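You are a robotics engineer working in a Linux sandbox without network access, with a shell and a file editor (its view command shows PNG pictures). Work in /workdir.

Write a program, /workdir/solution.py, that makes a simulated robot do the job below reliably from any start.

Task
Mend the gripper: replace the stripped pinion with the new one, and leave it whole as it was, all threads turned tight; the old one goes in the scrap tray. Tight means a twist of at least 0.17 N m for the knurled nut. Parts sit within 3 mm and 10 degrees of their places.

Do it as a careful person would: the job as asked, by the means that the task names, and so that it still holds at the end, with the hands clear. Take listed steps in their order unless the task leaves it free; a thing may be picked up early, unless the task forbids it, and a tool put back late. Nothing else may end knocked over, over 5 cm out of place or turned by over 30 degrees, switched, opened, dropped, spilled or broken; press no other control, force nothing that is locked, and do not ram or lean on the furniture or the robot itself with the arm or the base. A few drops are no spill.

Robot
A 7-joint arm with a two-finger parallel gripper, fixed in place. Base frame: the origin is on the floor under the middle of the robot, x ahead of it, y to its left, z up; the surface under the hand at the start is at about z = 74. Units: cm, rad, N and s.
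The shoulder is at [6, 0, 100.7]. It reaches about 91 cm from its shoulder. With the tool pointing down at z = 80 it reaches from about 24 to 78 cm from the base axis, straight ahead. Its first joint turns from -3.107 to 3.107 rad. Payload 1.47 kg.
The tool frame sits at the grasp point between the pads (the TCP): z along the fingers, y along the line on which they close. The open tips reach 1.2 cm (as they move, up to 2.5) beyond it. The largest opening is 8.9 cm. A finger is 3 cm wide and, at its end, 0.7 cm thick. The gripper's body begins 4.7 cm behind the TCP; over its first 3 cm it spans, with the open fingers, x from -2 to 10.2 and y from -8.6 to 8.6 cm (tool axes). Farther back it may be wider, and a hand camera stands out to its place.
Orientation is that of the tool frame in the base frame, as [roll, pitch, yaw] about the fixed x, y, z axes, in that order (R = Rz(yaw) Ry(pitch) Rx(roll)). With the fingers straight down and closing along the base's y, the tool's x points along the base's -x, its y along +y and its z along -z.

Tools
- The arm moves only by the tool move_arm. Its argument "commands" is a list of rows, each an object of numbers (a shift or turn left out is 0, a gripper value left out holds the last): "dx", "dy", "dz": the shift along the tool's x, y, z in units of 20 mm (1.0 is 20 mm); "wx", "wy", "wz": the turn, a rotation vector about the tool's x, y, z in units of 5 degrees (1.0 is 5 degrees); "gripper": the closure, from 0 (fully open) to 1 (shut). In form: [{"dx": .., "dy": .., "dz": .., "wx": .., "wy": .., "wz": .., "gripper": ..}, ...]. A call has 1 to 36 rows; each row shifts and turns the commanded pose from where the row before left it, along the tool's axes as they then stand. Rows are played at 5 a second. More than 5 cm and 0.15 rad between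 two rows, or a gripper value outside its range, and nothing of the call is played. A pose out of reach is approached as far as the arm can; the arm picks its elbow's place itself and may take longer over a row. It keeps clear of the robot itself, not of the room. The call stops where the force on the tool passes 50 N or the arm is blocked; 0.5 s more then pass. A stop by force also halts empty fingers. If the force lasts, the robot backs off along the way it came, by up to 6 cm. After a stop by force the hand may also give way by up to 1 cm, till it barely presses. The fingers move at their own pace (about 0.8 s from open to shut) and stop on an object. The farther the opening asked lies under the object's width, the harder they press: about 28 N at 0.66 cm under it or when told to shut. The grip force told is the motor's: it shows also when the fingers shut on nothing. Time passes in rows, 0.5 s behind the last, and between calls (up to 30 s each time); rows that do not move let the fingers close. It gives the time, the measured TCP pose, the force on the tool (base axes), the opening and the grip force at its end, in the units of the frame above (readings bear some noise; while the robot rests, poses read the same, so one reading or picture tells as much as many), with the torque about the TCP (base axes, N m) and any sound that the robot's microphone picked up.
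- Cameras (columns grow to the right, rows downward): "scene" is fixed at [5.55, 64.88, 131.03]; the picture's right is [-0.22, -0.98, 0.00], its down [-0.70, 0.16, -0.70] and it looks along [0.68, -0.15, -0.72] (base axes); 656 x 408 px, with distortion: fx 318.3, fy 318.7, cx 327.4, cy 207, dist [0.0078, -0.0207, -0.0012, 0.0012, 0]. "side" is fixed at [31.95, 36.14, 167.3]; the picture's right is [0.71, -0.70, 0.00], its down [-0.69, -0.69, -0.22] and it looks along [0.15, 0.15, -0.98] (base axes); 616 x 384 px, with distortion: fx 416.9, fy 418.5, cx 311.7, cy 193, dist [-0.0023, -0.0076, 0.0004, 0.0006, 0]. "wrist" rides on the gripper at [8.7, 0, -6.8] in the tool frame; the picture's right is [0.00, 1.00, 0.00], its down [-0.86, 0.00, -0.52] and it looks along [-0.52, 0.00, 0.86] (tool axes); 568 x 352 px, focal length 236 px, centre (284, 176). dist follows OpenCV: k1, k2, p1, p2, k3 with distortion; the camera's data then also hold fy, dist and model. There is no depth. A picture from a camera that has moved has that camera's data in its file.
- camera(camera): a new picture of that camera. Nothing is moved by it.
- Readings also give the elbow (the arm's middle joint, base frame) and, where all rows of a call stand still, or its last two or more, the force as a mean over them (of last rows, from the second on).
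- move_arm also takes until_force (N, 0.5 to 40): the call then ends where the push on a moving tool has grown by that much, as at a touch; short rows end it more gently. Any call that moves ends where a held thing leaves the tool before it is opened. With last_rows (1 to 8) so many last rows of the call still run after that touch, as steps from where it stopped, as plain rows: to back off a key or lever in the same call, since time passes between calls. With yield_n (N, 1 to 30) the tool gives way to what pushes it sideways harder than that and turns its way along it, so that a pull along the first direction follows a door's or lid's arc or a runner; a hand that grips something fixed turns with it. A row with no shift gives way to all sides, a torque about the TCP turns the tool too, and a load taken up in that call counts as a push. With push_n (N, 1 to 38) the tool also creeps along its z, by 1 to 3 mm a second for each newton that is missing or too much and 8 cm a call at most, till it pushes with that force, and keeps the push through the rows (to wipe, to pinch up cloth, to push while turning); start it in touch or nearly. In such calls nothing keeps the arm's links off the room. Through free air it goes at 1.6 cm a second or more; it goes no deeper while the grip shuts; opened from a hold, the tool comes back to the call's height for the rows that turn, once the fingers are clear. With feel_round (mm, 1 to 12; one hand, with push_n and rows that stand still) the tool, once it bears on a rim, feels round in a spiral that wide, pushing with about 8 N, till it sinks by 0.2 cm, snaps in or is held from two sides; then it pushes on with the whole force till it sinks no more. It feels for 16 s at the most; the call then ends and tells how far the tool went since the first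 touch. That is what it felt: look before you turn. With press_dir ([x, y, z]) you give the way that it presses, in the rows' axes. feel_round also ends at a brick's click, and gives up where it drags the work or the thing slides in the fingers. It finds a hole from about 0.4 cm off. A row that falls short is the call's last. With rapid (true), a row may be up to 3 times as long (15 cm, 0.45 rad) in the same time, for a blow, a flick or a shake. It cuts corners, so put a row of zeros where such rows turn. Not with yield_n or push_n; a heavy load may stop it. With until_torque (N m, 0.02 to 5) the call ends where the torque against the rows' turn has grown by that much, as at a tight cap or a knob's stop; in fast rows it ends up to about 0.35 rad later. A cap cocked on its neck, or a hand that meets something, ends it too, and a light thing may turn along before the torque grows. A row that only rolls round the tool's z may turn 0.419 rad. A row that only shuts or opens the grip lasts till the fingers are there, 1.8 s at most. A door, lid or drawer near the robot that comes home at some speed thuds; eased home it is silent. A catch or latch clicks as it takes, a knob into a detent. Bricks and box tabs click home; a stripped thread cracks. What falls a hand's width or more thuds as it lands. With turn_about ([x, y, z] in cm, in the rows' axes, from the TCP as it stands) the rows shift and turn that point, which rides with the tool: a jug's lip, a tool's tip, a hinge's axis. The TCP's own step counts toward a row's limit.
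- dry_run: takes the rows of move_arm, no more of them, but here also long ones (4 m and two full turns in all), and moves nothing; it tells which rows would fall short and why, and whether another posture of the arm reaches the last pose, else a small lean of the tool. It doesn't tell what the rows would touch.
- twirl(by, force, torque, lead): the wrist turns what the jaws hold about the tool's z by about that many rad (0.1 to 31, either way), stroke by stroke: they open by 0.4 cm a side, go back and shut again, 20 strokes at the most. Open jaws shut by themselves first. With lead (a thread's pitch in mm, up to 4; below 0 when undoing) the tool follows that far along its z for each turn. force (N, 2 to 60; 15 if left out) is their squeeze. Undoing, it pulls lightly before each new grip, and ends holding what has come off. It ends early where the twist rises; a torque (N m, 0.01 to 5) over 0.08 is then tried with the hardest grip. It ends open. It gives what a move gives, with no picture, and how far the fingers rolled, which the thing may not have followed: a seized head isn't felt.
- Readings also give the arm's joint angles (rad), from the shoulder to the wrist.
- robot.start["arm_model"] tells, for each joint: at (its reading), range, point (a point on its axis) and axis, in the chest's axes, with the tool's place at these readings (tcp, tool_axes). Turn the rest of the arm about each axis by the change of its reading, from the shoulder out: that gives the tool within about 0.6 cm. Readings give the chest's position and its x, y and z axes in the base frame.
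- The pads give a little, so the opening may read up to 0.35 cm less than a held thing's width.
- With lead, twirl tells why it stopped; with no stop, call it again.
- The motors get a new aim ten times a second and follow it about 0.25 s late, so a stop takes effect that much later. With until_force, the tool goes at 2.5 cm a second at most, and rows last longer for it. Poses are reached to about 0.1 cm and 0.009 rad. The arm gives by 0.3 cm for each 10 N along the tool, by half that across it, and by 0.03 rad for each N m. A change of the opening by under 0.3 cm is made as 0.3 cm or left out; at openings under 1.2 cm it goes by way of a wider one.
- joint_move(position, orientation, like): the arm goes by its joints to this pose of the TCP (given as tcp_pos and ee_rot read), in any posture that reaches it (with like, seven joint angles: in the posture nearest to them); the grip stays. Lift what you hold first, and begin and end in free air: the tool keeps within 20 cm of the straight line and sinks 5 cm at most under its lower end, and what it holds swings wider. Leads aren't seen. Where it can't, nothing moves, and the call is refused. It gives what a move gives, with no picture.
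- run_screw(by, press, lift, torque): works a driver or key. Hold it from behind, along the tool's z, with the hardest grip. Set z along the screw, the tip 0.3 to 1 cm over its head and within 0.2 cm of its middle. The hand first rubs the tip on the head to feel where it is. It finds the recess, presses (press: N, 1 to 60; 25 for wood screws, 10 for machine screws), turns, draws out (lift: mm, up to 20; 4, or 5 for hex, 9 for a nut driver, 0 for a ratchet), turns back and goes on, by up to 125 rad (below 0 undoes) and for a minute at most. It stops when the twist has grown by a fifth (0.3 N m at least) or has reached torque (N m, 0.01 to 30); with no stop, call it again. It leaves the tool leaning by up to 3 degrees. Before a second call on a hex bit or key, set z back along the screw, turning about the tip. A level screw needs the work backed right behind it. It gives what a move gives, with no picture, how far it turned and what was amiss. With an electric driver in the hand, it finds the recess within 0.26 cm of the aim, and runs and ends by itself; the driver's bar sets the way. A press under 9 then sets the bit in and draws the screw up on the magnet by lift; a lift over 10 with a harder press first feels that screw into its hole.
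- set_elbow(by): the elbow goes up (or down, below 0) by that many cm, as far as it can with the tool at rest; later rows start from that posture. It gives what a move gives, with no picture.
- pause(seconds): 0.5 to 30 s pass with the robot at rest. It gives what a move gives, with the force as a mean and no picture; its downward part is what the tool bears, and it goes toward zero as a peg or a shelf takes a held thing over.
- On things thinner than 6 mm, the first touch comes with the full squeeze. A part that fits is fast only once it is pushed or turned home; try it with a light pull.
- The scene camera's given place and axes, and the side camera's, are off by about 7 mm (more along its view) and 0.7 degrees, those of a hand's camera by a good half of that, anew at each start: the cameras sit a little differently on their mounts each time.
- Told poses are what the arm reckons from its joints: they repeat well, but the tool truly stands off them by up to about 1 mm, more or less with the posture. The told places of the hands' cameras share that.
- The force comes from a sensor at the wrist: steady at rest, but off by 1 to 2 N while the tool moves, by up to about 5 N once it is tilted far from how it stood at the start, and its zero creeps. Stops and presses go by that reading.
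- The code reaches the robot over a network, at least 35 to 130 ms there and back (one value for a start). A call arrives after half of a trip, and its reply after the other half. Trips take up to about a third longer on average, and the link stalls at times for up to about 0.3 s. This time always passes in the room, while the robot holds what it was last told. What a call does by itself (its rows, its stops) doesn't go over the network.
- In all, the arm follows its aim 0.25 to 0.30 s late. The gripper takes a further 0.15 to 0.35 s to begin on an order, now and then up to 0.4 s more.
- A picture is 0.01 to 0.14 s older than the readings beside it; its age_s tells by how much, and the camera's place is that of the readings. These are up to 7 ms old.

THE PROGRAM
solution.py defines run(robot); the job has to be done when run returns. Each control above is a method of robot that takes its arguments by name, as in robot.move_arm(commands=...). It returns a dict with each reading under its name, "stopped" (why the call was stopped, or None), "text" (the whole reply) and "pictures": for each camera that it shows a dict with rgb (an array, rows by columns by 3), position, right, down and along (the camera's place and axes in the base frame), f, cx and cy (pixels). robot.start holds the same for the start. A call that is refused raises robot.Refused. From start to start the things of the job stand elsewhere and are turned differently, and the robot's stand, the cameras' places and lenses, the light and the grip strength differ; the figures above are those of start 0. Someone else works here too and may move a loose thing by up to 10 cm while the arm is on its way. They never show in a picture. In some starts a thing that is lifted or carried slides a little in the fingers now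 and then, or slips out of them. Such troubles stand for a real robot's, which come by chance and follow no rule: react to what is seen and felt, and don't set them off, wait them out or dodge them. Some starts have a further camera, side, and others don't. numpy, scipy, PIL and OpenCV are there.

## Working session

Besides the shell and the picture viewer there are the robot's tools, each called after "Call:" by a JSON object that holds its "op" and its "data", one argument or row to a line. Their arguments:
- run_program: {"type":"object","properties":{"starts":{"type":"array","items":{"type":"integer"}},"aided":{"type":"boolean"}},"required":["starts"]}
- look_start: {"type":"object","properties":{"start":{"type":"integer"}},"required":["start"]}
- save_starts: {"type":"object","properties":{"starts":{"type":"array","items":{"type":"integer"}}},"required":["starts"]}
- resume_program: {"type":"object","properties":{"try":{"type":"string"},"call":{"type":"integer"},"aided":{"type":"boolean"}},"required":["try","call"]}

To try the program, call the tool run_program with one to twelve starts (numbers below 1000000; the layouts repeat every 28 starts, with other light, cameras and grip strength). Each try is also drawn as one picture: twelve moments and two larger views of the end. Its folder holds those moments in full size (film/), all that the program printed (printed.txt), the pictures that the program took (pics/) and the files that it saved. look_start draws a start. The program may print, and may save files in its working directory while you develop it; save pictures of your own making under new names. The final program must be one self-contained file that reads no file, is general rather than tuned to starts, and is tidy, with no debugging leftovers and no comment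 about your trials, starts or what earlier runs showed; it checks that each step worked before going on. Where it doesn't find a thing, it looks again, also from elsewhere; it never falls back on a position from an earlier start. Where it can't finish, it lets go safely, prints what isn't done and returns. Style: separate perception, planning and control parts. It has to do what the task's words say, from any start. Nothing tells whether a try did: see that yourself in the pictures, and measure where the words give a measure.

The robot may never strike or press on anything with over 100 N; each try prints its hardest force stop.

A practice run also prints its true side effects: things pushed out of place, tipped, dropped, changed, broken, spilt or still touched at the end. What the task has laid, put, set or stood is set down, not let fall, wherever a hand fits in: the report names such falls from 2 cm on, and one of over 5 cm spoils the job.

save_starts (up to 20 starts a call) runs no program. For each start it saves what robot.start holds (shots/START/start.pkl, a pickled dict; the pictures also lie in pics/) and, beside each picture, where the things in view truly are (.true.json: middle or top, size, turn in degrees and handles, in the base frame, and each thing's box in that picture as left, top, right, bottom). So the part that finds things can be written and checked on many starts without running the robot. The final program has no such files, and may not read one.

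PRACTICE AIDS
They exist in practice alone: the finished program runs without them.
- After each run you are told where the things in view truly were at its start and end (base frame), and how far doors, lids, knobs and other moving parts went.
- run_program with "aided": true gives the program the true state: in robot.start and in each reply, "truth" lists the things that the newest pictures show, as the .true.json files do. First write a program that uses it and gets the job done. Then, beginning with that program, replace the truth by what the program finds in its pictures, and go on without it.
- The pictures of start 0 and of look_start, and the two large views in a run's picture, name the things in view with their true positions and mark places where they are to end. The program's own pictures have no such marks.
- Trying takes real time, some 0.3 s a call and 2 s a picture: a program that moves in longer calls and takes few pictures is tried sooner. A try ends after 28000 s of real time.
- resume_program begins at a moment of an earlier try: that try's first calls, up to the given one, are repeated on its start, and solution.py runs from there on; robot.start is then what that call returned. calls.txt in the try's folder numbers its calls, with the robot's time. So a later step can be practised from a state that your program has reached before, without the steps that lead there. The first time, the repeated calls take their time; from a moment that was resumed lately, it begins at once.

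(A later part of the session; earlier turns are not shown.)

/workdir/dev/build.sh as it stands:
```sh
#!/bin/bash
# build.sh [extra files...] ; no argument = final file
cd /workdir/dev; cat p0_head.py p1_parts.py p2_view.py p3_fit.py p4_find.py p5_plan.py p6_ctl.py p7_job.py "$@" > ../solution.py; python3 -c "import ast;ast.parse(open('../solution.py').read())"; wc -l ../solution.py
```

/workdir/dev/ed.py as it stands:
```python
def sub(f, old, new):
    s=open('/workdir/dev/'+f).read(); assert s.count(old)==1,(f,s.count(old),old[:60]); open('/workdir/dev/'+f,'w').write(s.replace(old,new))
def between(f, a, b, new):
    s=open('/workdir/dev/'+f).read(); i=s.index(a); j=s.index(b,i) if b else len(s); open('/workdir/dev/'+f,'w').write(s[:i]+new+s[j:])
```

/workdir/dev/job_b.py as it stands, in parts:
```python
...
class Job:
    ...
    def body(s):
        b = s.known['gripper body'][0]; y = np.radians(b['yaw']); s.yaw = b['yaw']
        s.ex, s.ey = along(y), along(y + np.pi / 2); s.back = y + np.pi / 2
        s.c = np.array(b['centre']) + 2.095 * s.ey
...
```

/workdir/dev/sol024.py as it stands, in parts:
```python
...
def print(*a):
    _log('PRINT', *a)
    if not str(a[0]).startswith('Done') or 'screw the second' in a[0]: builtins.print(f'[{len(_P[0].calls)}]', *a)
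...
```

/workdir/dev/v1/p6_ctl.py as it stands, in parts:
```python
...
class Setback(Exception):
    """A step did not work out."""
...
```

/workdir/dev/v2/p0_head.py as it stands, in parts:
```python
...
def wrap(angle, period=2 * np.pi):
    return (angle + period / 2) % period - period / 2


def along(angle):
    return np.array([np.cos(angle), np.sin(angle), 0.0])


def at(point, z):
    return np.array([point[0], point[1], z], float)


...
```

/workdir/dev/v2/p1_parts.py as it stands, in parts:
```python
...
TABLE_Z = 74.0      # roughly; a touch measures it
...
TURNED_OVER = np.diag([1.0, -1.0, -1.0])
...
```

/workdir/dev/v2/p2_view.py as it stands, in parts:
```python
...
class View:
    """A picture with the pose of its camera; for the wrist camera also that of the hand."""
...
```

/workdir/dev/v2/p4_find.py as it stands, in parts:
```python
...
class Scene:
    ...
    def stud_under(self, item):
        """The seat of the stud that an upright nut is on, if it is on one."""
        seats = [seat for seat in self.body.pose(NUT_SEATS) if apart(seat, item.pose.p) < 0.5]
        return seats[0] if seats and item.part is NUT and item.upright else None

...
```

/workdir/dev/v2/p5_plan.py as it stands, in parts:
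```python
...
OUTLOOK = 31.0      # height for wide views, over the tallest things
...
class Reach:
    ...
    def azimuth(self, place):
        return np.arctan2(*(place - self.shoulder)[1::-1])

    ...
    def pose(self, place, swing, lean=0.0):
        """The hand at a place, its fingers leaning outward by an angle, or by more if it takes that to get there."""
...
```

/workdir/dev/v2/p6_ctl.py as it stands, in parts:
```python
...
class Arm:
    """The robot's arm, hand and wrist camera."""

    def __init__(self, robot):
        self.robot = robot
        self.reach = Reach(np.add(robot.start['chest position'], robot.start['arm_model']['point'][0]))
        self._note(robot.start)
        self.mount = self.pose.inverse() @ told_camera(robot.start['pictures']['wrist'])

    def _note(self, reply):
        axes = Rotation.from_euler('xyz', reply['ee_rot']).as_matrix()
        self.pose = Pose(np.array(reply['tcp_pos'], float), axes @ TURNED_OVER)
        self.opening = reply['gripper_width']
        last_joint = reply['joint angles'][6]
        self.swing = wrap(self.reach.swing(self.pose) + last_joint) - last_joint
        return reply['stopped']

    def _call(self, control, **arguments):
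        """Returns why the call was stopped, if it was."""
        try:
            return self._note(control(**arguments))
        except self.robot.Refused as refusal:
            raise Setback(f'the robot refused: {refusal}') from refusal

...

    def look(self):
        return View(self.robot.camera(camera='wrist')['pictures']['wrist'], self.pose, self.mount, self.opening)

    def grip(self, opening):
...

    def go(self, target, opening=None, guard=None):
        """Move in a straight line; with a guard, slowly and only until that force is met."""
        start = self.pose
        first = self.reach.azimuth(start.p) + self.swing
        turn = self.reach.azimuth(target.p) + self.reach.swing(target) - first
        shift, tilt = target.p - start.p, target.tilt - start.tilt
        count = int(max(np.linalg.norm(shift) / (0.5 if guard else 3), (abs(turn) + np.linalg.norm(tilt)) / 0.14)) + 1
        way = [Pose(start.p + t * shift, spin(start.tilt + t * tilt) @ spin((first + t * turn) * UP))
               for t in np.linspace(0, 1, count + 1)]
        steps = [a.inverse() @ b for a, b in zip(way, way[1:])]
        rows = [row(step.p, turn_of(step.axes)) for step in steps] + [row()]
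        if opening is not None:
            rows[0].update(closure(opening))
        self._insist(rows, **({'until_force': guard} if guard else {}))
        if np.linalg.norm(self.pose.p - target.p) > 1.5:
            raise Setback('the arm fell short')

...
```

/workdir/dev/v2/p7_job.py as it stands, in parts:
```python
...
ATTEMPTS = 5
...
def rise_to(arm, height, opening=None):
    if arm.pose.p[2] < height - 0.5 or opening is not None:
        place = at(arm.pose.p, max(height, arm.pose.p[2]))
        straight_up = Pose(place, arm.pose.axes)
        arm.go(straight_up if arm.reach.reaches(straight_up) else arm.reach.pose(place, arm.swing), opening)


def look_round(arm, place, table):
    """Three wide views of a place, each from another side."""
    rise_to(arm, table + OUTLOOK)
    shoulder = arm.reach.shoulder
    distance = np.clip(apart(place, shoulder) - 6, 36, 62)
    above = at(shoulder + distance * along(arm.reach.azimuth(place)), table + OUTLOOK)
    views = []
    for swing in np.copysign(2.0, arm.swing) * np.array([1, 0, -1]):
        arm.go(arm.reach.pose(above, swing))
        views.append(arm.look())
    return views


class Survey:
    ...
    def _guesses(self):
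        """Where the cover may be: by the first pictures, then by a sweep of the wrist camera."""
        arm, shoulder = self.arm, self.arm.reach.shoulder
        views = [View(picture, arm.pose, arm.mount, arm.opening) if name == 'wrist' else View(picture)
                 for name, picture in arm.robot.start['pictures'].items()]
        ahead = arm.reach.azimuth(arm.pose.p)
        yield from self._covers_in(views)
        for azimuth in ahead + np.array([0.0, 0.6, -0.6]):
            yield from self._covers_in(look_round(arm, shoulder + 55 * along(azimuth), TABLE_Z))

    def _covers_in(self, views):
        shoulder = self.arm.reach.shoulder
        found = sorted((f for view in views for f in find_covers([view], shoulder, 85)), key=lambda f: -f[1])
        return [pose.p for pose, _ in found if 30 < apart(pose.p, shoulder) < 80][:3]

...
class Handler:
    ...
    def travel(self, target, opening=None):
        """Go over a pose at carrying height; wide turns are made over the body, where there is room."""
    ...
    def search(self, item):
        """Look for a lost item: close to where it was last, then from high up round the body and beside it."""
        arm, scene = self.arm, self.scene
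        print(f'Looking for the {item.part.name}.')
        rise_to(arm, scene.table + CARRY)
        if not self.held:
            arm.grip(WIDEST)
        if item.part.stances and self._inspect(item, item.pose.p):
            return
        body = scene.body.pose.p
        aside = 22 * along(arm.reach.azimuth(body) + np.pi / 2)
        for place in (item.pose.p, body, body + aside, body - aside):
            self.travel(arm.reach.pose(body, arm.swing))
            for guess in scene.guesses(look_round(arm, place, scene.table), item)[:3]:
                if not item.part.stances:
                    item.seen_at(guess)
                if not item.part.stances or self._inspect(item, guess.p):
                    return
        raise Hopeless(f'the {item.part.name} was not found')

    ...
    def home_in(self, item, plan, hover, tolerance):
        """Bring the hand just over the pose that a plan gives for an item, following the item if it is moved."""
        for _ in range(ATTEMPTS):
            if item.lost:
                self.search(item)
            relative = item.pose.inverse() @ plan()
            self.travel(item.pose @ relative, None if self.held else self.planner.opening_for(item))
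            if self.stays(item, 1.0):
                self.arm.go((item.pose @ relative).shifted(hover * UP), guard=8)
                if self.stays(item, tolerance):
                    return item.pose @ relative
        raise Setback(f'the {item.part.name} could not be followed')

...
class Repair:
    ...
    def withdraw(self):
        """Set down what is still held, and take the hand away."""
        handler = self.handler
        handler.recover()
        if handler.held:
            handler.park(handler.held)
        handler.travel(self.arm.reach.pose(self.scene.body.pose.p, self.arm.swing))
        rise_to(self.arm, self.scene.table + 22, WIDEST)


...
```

```bash
cd /workdir/dev; cat > x6.py <<'E'

def run(robot):
    import builtins
    arm = Arm(robot); last = [robot.start]
    def jm(place, swing, like=None):
        hand = arm.reach.pose(np.array(place, float), swing)
        like = like or [arm.reach.azimuth(hand.p), 0, 0, 1.8, 0, 1.3, -swing]
        try:
            r = robot.joint_move(position=hand.p.tolist(), orientation=Rotation.from_matrix(hand.axes @ TURNED_OVER).as_euler('xyz').tolist(), like=[float(v) for v in like])
            arm._note(r); builtins.print(r['clock'], np.round(hand.p,1), r['tcp_pos'], r['joint angles'], r['elbow'], r['stopped'], round(arm.swing,2)); return r
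        except robot.Refused as e: builtins.print('REFUSED', e)
    builtins.print(robot.start['joint angles'], round(arm.swing,2))
    sh = arm.reach.shoulder
    r = jm(at(sh + 48 * along(arm.reach.azimuth(arm.pose.p)), 105), np.clip(arm.swing, -2, 2))
    if r and robot.start['joint angles'][6] > 0: builtins.print(r['text'])
    for like, sw in (([3.0, -1.05, -1.8, 1.6, -1.05, 1.33, 2.5], -2), ([1.8, 1.1, -1.6, 1.9, 1.1, 1.5, 1.4], -2), ([-0.5, 0.86, 1.85, 1.74, -0.82, 1.66, -1.39], 2), ([-1.9, -0.6, 2.66, 1.5, 0.35, 1.17, -1.78], 2)):
        jm([42, 40, 100], sw, like)
        jm(at(sh + 48 * along(arm.reach.azimuth(arm.pose.p)), 105), np.clip(arm.swing, -2, 2))
E
./build.sh x6.py
```

```text
1579 ../solution.py
```

Call:
{"op": "run_program", "data": {
  "starts": [1139,2007],
  "aided": true
}}

```text
start 1139: the program ran to its end; ended at 31 s after 9 calls; force stops 0; side effects: none; picture: runs/032_start1139/film.png
truly, at the start (base frame, cm): gripper body middle [45.6, 41.3, 77.0], turned 3.0 degrees; pinion middle [58.5, 30.7, 75.5], turned -72.0 degrees; gripper cover middle [45.5, 43.4, 79.2], turned 3.0 degrees; knurled nut middle [39.9, 43.2, 79.4], turned 3.0 degrees; knurled nut middle [51.1, 43.7, 79.4], turned 3.0 degrees; stripped pinion middle [45.5, 43.4, 78.7], turned 3.0 degrees; scrap tray top [68.4, 26.0, 74.4], turned -45.0 degrees; scrap tray middle [68.4, 26.0, 75.4], turned -45.0 degrees; blue carriage middle [80.5, -0.1, 75.2], turned -57.0 degrees; coil spring middle [82.7, 11.7, 76.7], turned -45.0 degrees
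truly, at the end (base frame, cm): gripper body middle [45.6, 41.3, 77.0], turned 3.0 degrees; pinion middle [58.5, 30.7, 75.5], turned -72.0 degrees; gripper cover middle [45.5, 43.4, 79.2], turned 3.0 degrees; knurled nut middle [39.9, 43.2, 79.4], turned 3.0 degrees; knurled nut middle [51.1, 43.7, 79.4], turned 3.0 degrees; stripped pinion middle [45.5, 43.4, 78.7], turned 3.0 degrees; scrap tray top [68.4, 26.0, 74.4], turned -45.0 degrees; yellow plug middle [25.1, 64.4, 74.6], turned -45.0 degrees; scrap tray middle [68.4, 26.0, 75.4], turned -45.0 degrees; yellow air line middle [15.7, 58.9, 74.3]; gripper leaflet middle [68.4, 61.2, 87.3], turned -44.0 degrees
[1.504, 1.098, -2.035, 2.124, 0.927, 1.67, 2.372] -3.15
3.5 [ 54.    0.5 105. ] [54.0, 0.56, 105.06] [0.12, 0.003, -0.11, 1.798, 0.0, 1.344, 2.004] [11.29, 0.11, 130.01] None -2.0
clock: 3.5
tcp_pos: [54.0, 0.56, 105.06]
ee_rot: [3.14, -0.002, -1.992]
contact_force: [0.0, -0.2, 0.0]
torque: [0.04, 0.0, 0.01]
gripper_width: 8.87
grasp_force: 0.1
joint angles: [0.12, 0.003, -0.11, 1.798, 0.0, 1.344, 2.004]
elbow: [11.29, 0.11, 130.01]
chest position: [-0.0, 0.01, 100.7]
chest axes: [[1.0, 0.0, 0.0], [0.0, 1.0, 0.0], [0.0, 0.0, 1.0]]
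7.6 [ 42.  40. 100.] [42.02, 40.03, 99.95] [2.899, -0.791, -1.597, 1.63, -0.789, 1.51, 2.513] [27.59, 0.1, 121.2] None -2.0
10.7 [ 38.1  35.7 105. ] [38.1, 35.66, 104.99] [1.0, 0.003, -0.162, 1.798, 0.0, 1.342, 1.997] [9.6, 4.0, 129.99] None -2.0
13.4 [ 42.  40. 100.] [42.02, 40.02, 99.99] [1.906, 0.935, -1.658, 1.609, 0.929, 1.62, 1.412] [3.3, 23.79, 118.41] None -2.0
16.1 [ 38.1  35.7 105. ] [38.08, 35.66, 104.99] [0.922, 0.003, -0.084, 1.798, 0.0, 1.344, 2.0] [9.61, 4.0, 129.99] None -2.0
20.8 [ 42.  40. 100.] [42.04, 39.99, 100.04] [-0.237, 0.846, 1.588, 1.618, -0.843, 1.557, -1.456] [28.5, 0.01, 120.21] None 2.0
23.4 [ 38.1  35.7 105. ] [38.16, 35.63, 104.98] [0.695, 0.003, 0.141, 1.798, 0.002, 1.34, -2.002] [9.6, 4.03, 129.99] None 2.0
27.1 [ 42.  40. 100.] [42.0, 40.06, 100.01] [-1.733, -0.264, 2.489, 1.674, 0.168, 1.264, -2.119] [11.0, 10.98, 127.87] None 2.0
30.8 [ 38.1  35.7 105. ] [38.09, 35.66, 104.95] [0.518, 0.0, 0.319, 1.805, 0.0, 1.335, -2.002] [9.5, 3.89, 130.0] None 2.0

start 2007: the program ran to its end; ended at 31 s after 9 calls; force stops 0; side effects: none; picture: runs/032_start2007/film.png
truly, at the start (base frame, cm): gripper body middle [45.6, 41.3, 77.0], turned 3.0 degrees; pinion middle [58.5, 30.7, 75.5], turned -72.0 degrees; gripper cover middle [45.5, 43.4, 79.2], turned 3.0 degrees; knurled nut middle [39.9, 43.2, 79.4], turned 3.0 degrees; knurled nut middle [51.1, 43.7, 79.4], turned 3.0 degrees; stripped pinion middle [45.5, 43.4, 78.7], turned 3.0 degrees; scrap tray top [68.4, 26.0, 74.4], turned -45.0 degrees
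truly, at the end (base frame, cm): gripper body middle [45.6, 41.3, 77.0], turned 3.0 degrees; pinion middle [58.5, 30.7, 75.5], turned -72.0 degrees; gripper cover middle [45.5, 43.4, 79.2], turned 3.0 degrees; knurled nut middle [39.9, 43.2, 79.4], turned 3.0 degrees; knurled nut middle [51.1, 43.7, 79.4], turned 3.0 degrees; stripped pinion middle [45.5, 43.4, 78.7], turned 3.0 degrees; scrap tray top [68.4, 26.0, 74.4], turned -45.0 degrees; scrap tray middle [68.4, 26.0, 75.4], turned -45.0 degrees; yellow plug middle [25.1, 64.4, 74.6], turned -45.0 degrees; yellow air line middle [15.7, 58.9, 74.3]; gripper leaflet middle [68.4, 61.2, 87.3], turned -44.0 degrees
[1.246, -0.984, -0.813, 2.222, -0.653, 1.691, -2.52] 3.22
2.4 [ 53.9  -3.4 105. ] [53.94, -3.48, 105.0] [0.014, 0.005, -0.086, 1.794, 0.0, 1.344, -2.004] [11.4, -0.39, 130.0] None 2.0
8.3 [ 42.  40. 100.] [41.98, 40.06, 99.97] [2.904, -0.787, -1.6, 1.627, -0.787, 1.513, 2.51] [27.51, 0.19, 121.3] None -2.0
11.4 [ 38.1  35.7 105. ] [38.07, 35.69, 104.97] [0.99, 0.003, -0.152, 1.799, 0.0, 1.342, 1.998] [9.61, 4.0, 130.01] None -2.0
13.8 [ 42.  40. 100.] [41.89, 40.16, 100.06] [1.911, 0.939, -1.663, 1.611, 0.93, 1.618, 1.414] [3.09, 23.81, 118.42] None -2.0
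16.5 [ 38.   35.8 105. ] [37.97, 35.76, 105.01] [0.974, 0.0, -0.131, 1.803, -0.003, 1.339, 2.002] [9.5, 3.9, 129.98] None -2.0
21.2 [ 42.  40. 100.] [42.02, 40.0, 99.95] [-0.239, 0.841, 1.583, 1.62, -0.836, 1.548, -1.463] [28.42, -0.1, 120.3] None 2.0
23.7 [ 38.1  35.7 105. ] [38.12, 35.67, 105.01] [0.749, 0.003, 0.089, 1.798, -0.002, 1.344, -2.002] [9.61, 4.0, 129.98] None 2.0
27.4 [ 42.  40. 100.] [41.98, 40.02, 99.97] [-1.738, -0.255, 2.501, 1.684, 0.157, 1.251, -2.105] [11.01, 10.8, 127.97] None 2.0
31.0 [ 38.1  35.7 105. ] [38.11, 35.64, 104.98] [0.517, -0.003, 0.321, 1.806, 0.003, 1.335, -1.998] [9.41, 3.91, 130.01] None 2.0
```

```bash
cd /workdir/dev; python - <<'E'
from ed import *
sub('p6_ctl.py', '''    """The robot's arm, hand and wrist camera."""

''', '''    """The robot's arm, hand and wrist camera."""

    ELBOW_UP = (0.0, 0.0, 1.8, 0.0, 1.3)    # the plain posture of all joints but the first and the last

''')
sub('p6_ctl.py', '''        last_joint = reply['joint angles'][6]
''', '''        self.contorted = abs(reply['joint angles'][2]) > 1.2    # the elbow is far to one side
        last_joint = reply['joint angles'][6]
''')
sub('p6_ctl.py', '''    def go(self, target, opening=None, guard=None):
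''', '''    def unbend(self, place):
        """Go to a place by the joints, into the plain posture."""
        swing = np.clip(self.swing, -2, 2)
        angles = Rotation.from_matrix(self.reach.pose(place, swing).axes @ TURNED_OVER).as_euler('xyz')
        posture = np.array([self.reach.azimuth(place), *self.ELBOW_UP, -swing])
        stopped = self._call(self.robot.joint_move, position=place.tolist(), orientation=angles.tolist(),
                             like=posture.tolist())
        if stopped:
            raise Setback(stopped)

    def go(self, target, opening=None, guard=None):
''')
sub('p6_ctl.py', '''        shift, tilt = target.p - start.p, target.tilt - start.tilt
''', '''        if abs(wrap(turn)) < 0.1:
            turn = wrap(turn)
        shift, tilt = target.p - start.p, target.tilt - start.tilt
''')
sub('p7_job.py', '''def look_round(arm, place, table):
''', '''def straighten(arm, table):
    """Bring the arm into its plain posture, in the free air high over the table."""
    try:
        rise_to(arm, table + OUTLOOK - 6)
        arm.unbend(at(arm.reach.shoulder + 48 * along(arm.reach.azimuth(arm.pose.p)), table + OUTLOOK))
    except Setback as setback:
        print(f'The arm keeps its posture: {setback}.')


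def look_round(arm, place, table):
''')
sub('p7_job.py', '''        yield from self._covers_in(views)
''', '''        straighten(arm, TABLE_Z)
        yield from self._covers_in(views)
''')
sub('p7_job.py', '''    def look(self):
        view = self.arm.look()
''', '''    def return_to_body(self):
        self.travel(self.arm.reach.pose(self.scene.body.pose.p, self.arm.swing))

    def look(self):
        view = self.arm.look()
''')
sub('p7_job.py', '''            self.travel(arm.reach.pose(body, arm.swing))
''', '''            self.return_to_body()
''')
sub('p7_job.py', '''        handler.travel(self.arm.reach.pose(self.scene.body.pose.p, self.arm.swing))
''', '''        handler.return_to_body()
''')
sub('p7_job.py', '''        for _ in range(ATTEMPTS):
            if item.lost:
                handler.search(item)
            if self.scene.stud_under(item) is None:
''', '''        for _ in range(ATTEMPTS):
            if self.arm.contorted:
                handler.return_to_body()
                straighten(self.arm, self.scene.table)
            if item.lost:
                handler.search(item)
            if self.scene.stud_under(item) is None:
''')
E
sed -n '/^class Survey/,/def _covers_in/p' p7_job.py
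```

```text
class Survey:
    """Finds the gripper, and measures the wrist camera's mount and the table's height on it."""

    def __init__(self, arm):
        self.arm = arm

    def carry_out(self):
        """Returns the scene and the wide views of it."""
        for guess in self._guesses():
            views = look_round(self.arm, guess, TABLE_Z)
            for cover, overlap in find_covers(views, guess, 12)[:1]:
                mount, cover, agreeing = calibrate(views, self.arm.mount, cover)
                if overlap > 0.55 and agreeing > 0.6:
                    self.arm.mount = mount
                    return self._measure(views, cover), views
        raise Hopeless('the gripper was not found')

    def _guesses(self):
        """Where the cover may be: by the first pictures, then by a sweep of the wrist camera."""
        arm, shoulder = self.arm, self.arm.reach.shoulder
        views = [View(picture, arm.pose, arm.mount, arm.opening) if name == 'wrist' else View(picture)
                 for name, picture in arm.robot.start['pictures'].items()]
        ahead = arm.reach.azimuth(arm.pose.p)
        straighten(arm, TABLE_Z)
        yield from self._covers_in(views)
        for azimuth in ahead + np.array([0.0, 0.6, -0.6]):
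            yield from self._covers_in(look_round(arm, shoulder + 55 * along(azimuth), TABLE_Z))

    def _covers_in(self, views):
```

```bash
cd /workdir/dev; python - <<'E'
from ed import *
sub('p7_job.py', '''        self.arm = arm

    def carry_out(self):
        """Returns the scene and the wide views of it."""
''', '''        self.arm = arm
        self.first_views = [View(picture, arm.pose, arm.mount, arm.opening) if name == 'wrist' else View(picture)
                            for name, picture in arm.robot.start['pictures'].items()]

    def carry_out(self):
        """Returns the scene and the wide views of it."""
        straighten(self.arm, TABLE_Z)
''')
sub('p7_job.py', '''        views = [View(picture, arm.pose, arm.mount, arm.opening) if name == 'wrist' else View(picture)
                 for name, picture in arm.robot.start['pictures'].items()]
        ahead = arm.reach.azimuth(arm.pose.p)
        straighten(arm, TABLE_Z)
        yield from self._covers_in(views)
''', '''        ahead = arm.reach.azimuth(arm.pose.p)
        yield from self._covers_in(self.first_views)
''')
E
cat > x7.py <<'E'

_straighten = straighten
def straighten(arm, table):
    before = _P[0].calls[-1][2]['joint angles'] if _P[0].calls and 'joint angles' in _P[0].calls[-1][2] else _P[0].start['joint angles']
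    _straighten(arm, table); print('straighten', np.round(before, 1).tolist(), '->', np.round(_P[0].calls[-1][2]['joint angles'], 1).tolist())
_note0 = Arm._note
def _note1(s, r):
    x = _note0(s, r); s.contorted = abs(r['joint angles'][2]) > 0.25; return x
Arm._note = _note1
E
./build.sh tail.py x7.py; awk 'length>120' p*.py | wc -l
```

```text
1671 ../solution.py
3
```

Call:
{"op": "run_program", "data": {
  "starts": [1139,2007,2004,1124],
  "aided": true
}}

```text
start 1139: the program ran to its end; ended at 768 s after 347 calls; force stops 0; side effects: none; picture: runs/033_start1139/film.png
truly, at the start (base frame, cm): gripper body middle [45.6, 41.3, 77.0], turned 3.0 degrees; pinion middle [58.5, 30.7, 75.5], turned -72.0 degrees; gripper cover middle [45.5, 43.4, 79.2], turned 3.0 degrees; knurled nut middle [39.9, 43.2, 79.4], turned 3.0 degrees; knurled nut middle [51.1, 43.7, 79.4], turned 3.0 degrees; stripped pinion middle [45.5, 43.4, 78.7], turned 3.0 degrees; scrap tray top [68.4, 26.0, 74.4], turned -45.0 degrees; scrap tray middle [68.4, 26.0, 75.4], turned -45.0 degrees; blue carriage middle [80.5, -0.1, 75.2], turned -57.0 degrees; coil spring middle [82.7, 11.7, 76.7], turned -45.0 degrees
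truly, at the end (base frame, cm): gripper body middle [45.6, 41.3, 77.0], turned 3.0 degrees; pinion middle [45.5, 43.4, 78.7], turned -87.0 degrees; gripper cover middle [45.5, 43.4, 79.2], turned 3.0 degrees; knurled nut middle [39.9, 43.1, 79.4], turned 32.0 degrees; knurled nut middle [51.1, 43.7, 79.4], turned 41.0 degrees; stripped pinion middle [68.7, 27.1, 75.9], turned 19.0 degrees; scrap tray top [68.4, 26.0, 74.4], turned -45.0 degrees; gripper leaflet middle [68.4, 61.2, 87.3], turned -44.0 degrees; scrap tray middle [68.4, 26.0, 75.4], turned -45.0 degrees; yellow plug middle [25.1, 64.4, 74.6], turned -45.0 degrees; yellow air line middle [15.7, 58.9, 74.3]; yellow plug middle [21.3, 68.3, 74.6], turned -45.0 degrees
[1] straighten [1.5, 1.1, -2.0, 2.1, 0.9, 1.7, 2.4] -> [0.1, 0.0, -0.0, 1.8, -0.0, 1.3, 2.0]
[28] straighten [0.4, 0.6, 0.5, 1.7, -0.3, 1.0, -0.6] -> [0.8, 0.0, 0.1, 1.8, -0.0, 1.3, -0.8]
[66] straighten [0.5, 0.5, 0.4, 1.7, -0.2, 1.0, -1.5] -> [0.7, -0.0, 0.1, 1.8, -0.0, 1.3, -1.6]
[110] straighten [0.5, 0.5, 0.4, 1.7, -0.2, 1.0, -2.2] -> [0.7, 0.0, 0.1, 1.8, 0.0, 1.3, -2.0]
[171] Trying again: stopped in row 3: the held thing left the tool; the commanded pose is now the measured one.
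[171] Also, the new pinion slipped out of the fingers.
[172] Looking for the new pinion.
[344] Done: screw the second nut tight.

start 2007: the program ran to its end; ended at 700 s after 303 calls; force stops 0; side effects: none; picture: runs/033_start2007/film.png
truly, at the start (base frame, cm): gripper body middle [45.6, 41.3, 77.0], turned 3.0 degrees; pinion middle [58.5, 30.7, 75.5], turned -72.0 degrees; gripper cover middle [45.5, 43.4, 79.2], turned 3.0 degrees; knurled nut middle [39.9, 43.2, 79.4], turned 3.0 degrees; knurled nut middle [51.1, 43.7, 79.4], turned 3.0 degrees; stripped pinion middle [45.5, 43.4, 78.7], turned 3.0 degrees; scrap tray top [68.4, 26.0, 74.4], turned -45.0 degrees
truly, at the end (base frame, cm): gripper body middle [45.5, 41.2, 77.0], turned 3.0 degrees; pinion middle [45.4, 43.3, 78.7], turned -117.0 degrees; gripper cover middle [45.4, 43.3, 79.2], turned 3.0 degrees; knurled nut middle [39.8, 43.0, 79.4], turned -103.0 degrees; knurled nut middle [50.9, 43.6, 79.4], turned 40.0 degrees; stripped pinion middle [68.7, 27.0, 75.9], turned 15.0 degrees; scrap tray top [68.4, 26.0, 74.4], turned -45.0 degrees; gripper leaflet middle [68.4, 61.2, 87.3], turned -44.0 degrees; scrap tray middle [68.4, 26.0, 75.4], turned -45.0 degrees; yellow plug middle [25.1, 64.4, 74.6], turned -45.0 degrees; yellow air line middle [15.7, 58.9, 74.3]; yellow plug middle [21.3, 68.3, 74.6], turned -45.0 degrees
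[1] straighten [1.2, -1.0, -0.8, 2.2, -0.7, 1.7, -2.5] -> [0.0, 0.0, -0.1, 1.8, -0.0, 1.3, -2.0]
[28] straighten [0.4, 0.6, 0.5, 1.7, -0.3, 1.0, -0.6] -> [0.7, 0.0, 0.1, 1.8, -0.0, 1.3, -0.8]
[67] straighten [0.5, 0.5, 0.4, 1.7, -0.2, 1.0, -1.5] -> [0.8, -0.0, 0.1, 1.8, -0.0, 1.3, -1.6]
[111] straighten [0.5, 0.6, 0.4, 1.7, -0.2, 1.0, -2.1] -> [0.7, -0.0, 0.1, 1.8, 0.0, 1.3, -2.0]
[173] felt
[300] Done: screw the second nut tight.

start 2004: the program ran to its end; ended at 762 s after 337 calls; force stops 0; side effects: none; picture: runs/033_start2004/film.png
truly, at the start (base frame, cm): gripper body middle [48.9, 49.8, 77.0], turned -7.0 degrees; pinion middle [58.8, 36.8, 75.5], turned 118.0 degrees; gripper cover middle [49.1, 51.9, 79.2], turned -7.0 degrees; knurled nut middle [43.6, 52.6, 79.4], turned -7.0 degrees; knurled nut middle [54.7, 51.3, 79.4], turned -7.0 degrees; stripped pinion middle [49.1, 51.9, 78.7], turned -7.0 degrees; scrap tray top [72.0, 43.7, 74.4], turned -45.0 degrees
truly, at the end (base frame, cm): gripper body middle [48.9, 49.8, 77.0], turned -7.0 degrees; pinion middle [49.1, 51.9, 78.7], turned 83.0 degrees; gripper cover middle [49.1, 51.8, 79.2], turned -7.0 degrees; knurled nut middle [43.6, 52.5, 79.4], turned 7.0 degrees; knurled nut middle [54.7, 51.2, 79.4], turned 11.0 degrees; stripped pinion middle [71.4, 44.3, 75.9], turned -28.0 degrees; scrap tray top [72.0, 43.7, 74.4], turned -45.0 degrees; scrap tray middle [72.0, 43.7, 75.4], turned -45.0 degrees; gripper leaflet middle [75.6, 72.5, 87.3], turned -45.0 degrees; yellow plug middle [28.7, 82.1, 74.6], turned -45.0 degrees; yellow air line middle [19.3, 76.5, 74.3]
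[1] straighten [1.6, -0.8, -1.1, 2.1, -0.7, 1.5, -2.4] -> [0.2, 0.0, -0.1, 1.8, -0.0, 1.3, -2.0]
[62] straighten [0.7, 0.9, 0.3, 1.1, -0.3, 1.2, -1.5] -> [0.8, -0.0, 0.1, 1.8, 0.0, 1.3, -1.6]
[120] straighten [0.8, 0.9, 0.2, 1.1, -0.2, 1.2, -1.5] -> [0.8, 0.0, 0.1, 1.8, -0.0, 1.3, -1.6]
[144] Looking for the stripped pinion.
[162] straighten [1.2, 1.0, -0.6, 1.1, 0.5, 1.3, 2.3] -> [0.9, -0.0, -0.0, 1.8, 0.0, 1.3, 2.0]
[187] felt
[194] straighten [0.7, 0.9, 0.4, 1.1, -0.3, 1.2, -0.4] -> [0.8, -0.0, 0.1, 1.8, -0.0, 1.3, -0.6]
[215] felt
[334] Done: screw the second nut tight.

start 1124: the program ran to its end; ended at 750 s after 327 calls; force stops 0; side effects: none; picture: runs/033_start1124/film.png
truly, at the start (base frame, cm): gripper body middle [47.8, 14.9, 77.0], turned -75.0 degrees; pinion middle [73.3, 5.1, 75.5], turned 47.0 degrees; gripper cover middle [49.8, 15.4, 79.2], turned -75.0 degrees; knurled nut middle [48.4, 20.8, 79.4], turned -75.0 degrees; knurled nut middle [51.3, 10.0, 79.4], turned -75.0 degrees; stripped pinion middle [49.8, 15.4, 78.7], turned -75.0 degrees; scrap tray top [60.0, -6.8, 74.4], turned -112.0 degrees; scrap tray middle [60.0, -6.8, 75.4], turned -112.0 degrees
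truly, at the end (base frame, cm): gripper body middle [47.7, 14.9, 77.0], turned -74.0 degrees; pinion middle [49.7, 15.5, 78.7], turned -44.0 degrees; gripper cover middle [49.7, 15.5, 79.2], turned -74.0 degrees; knurled nut middle [48.2, 20.8, 79.4], turned -100.0 degrees; knurled nut middle [51.2, 10.0, 79.4], turned -84.0 degrees; stripped pinion middle [60.5, -7.6, 75.9], turned 35.0 degrees; scrap tray top [60.0, -6.8, 74.4], turned -112.0 degrees; scrap tray middle [60.0, -6.8, 75.4], turned -112.0 degrees; yellow plug middle [58.3, 47.8, 74.6], turned -90.0 degrees; yellow air line middle [47.7, 50.5, 74.3]; yellow plug middle [58.3, 53.2, 74.6], turned -90.0 degrees; gripper leaflet middle [91.1, 2.7, 87.3], turned -90.0 degrees
[1] straighten [1.5, -0.7, -1.0, 2.0, -0.6, 1.6, -2.6] -> [0.1, 0.0, -0.1, 1.8, -0.0, 1.3, -2.0]
[28] straighten [-0.2, 0.2, 0.5, 2.2, -0.1, 0.8, 0.2] -> [-0.2, 0.0, 0.5, 1.8, -0.0, 1.3, 0.1]
[65] straighten [-0.5, 0.2, 0.9, 2.2, -0.2, 0.8, -1.4] -> [-0.1, -0.0, 0.4, 1.8, 0.0, 1.3, -1.6]
[102] straighten [-0.5, 0.2, 0.9, 2.2, -0.2, 0.8, -1.4] -> [-0.2, 0.0, 0.5, 1.8, -0.0, 1.3, -1.6]
[127] straighten [-0.3, 0.2, 0.6, 2.2, -0.2, 0.8, -1.5] -> [-0.3, 0.0, 0.6, 1.8, -0.0, 1.3, -1.6]
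[175] felt
[182] straighten [-0.0, 0.2, 0.4, 2.2, -0.1, 0.8, 0.2] -> [-0.0, 0.0, 0.4, 1.8, -0.0, 1.3, 0.1]
[205] felt
[212] straighten [0.1, 0.1, 0.3, 2.2, -0.0, 0.8, 0.1] -> [0.1, 0.0, 0.3, 1.8, 0.0, 1.3, 0.1]
[324] Done: screw the second nut tight.
```

```bash
cd /workdir; for r in 022 024 033; do echo $r $(cat runs/${r}_*/log.txt | grep -c 'PRINT felt') rocked $(cat runs/${r}_*/log.txt | grep -c 'PRINT rocked') of $(ls -d runs/${r}_* | wc -l); done; cd dev; awk 'length>120 {print FILENAME": "$0}' p[0-9]_*.py; ./build.sh; mkdir -p v3; cp p[0-9]_*.py ../solution.py v3/; diff v2/solution.py v3/solution.py | grep -c '^[<>]'
```

```text
022 10 rocked 1 of 12
024 6 rocked 0 of 12
033 5 rocked 0 of 4
1592 ../solution.py
41
```

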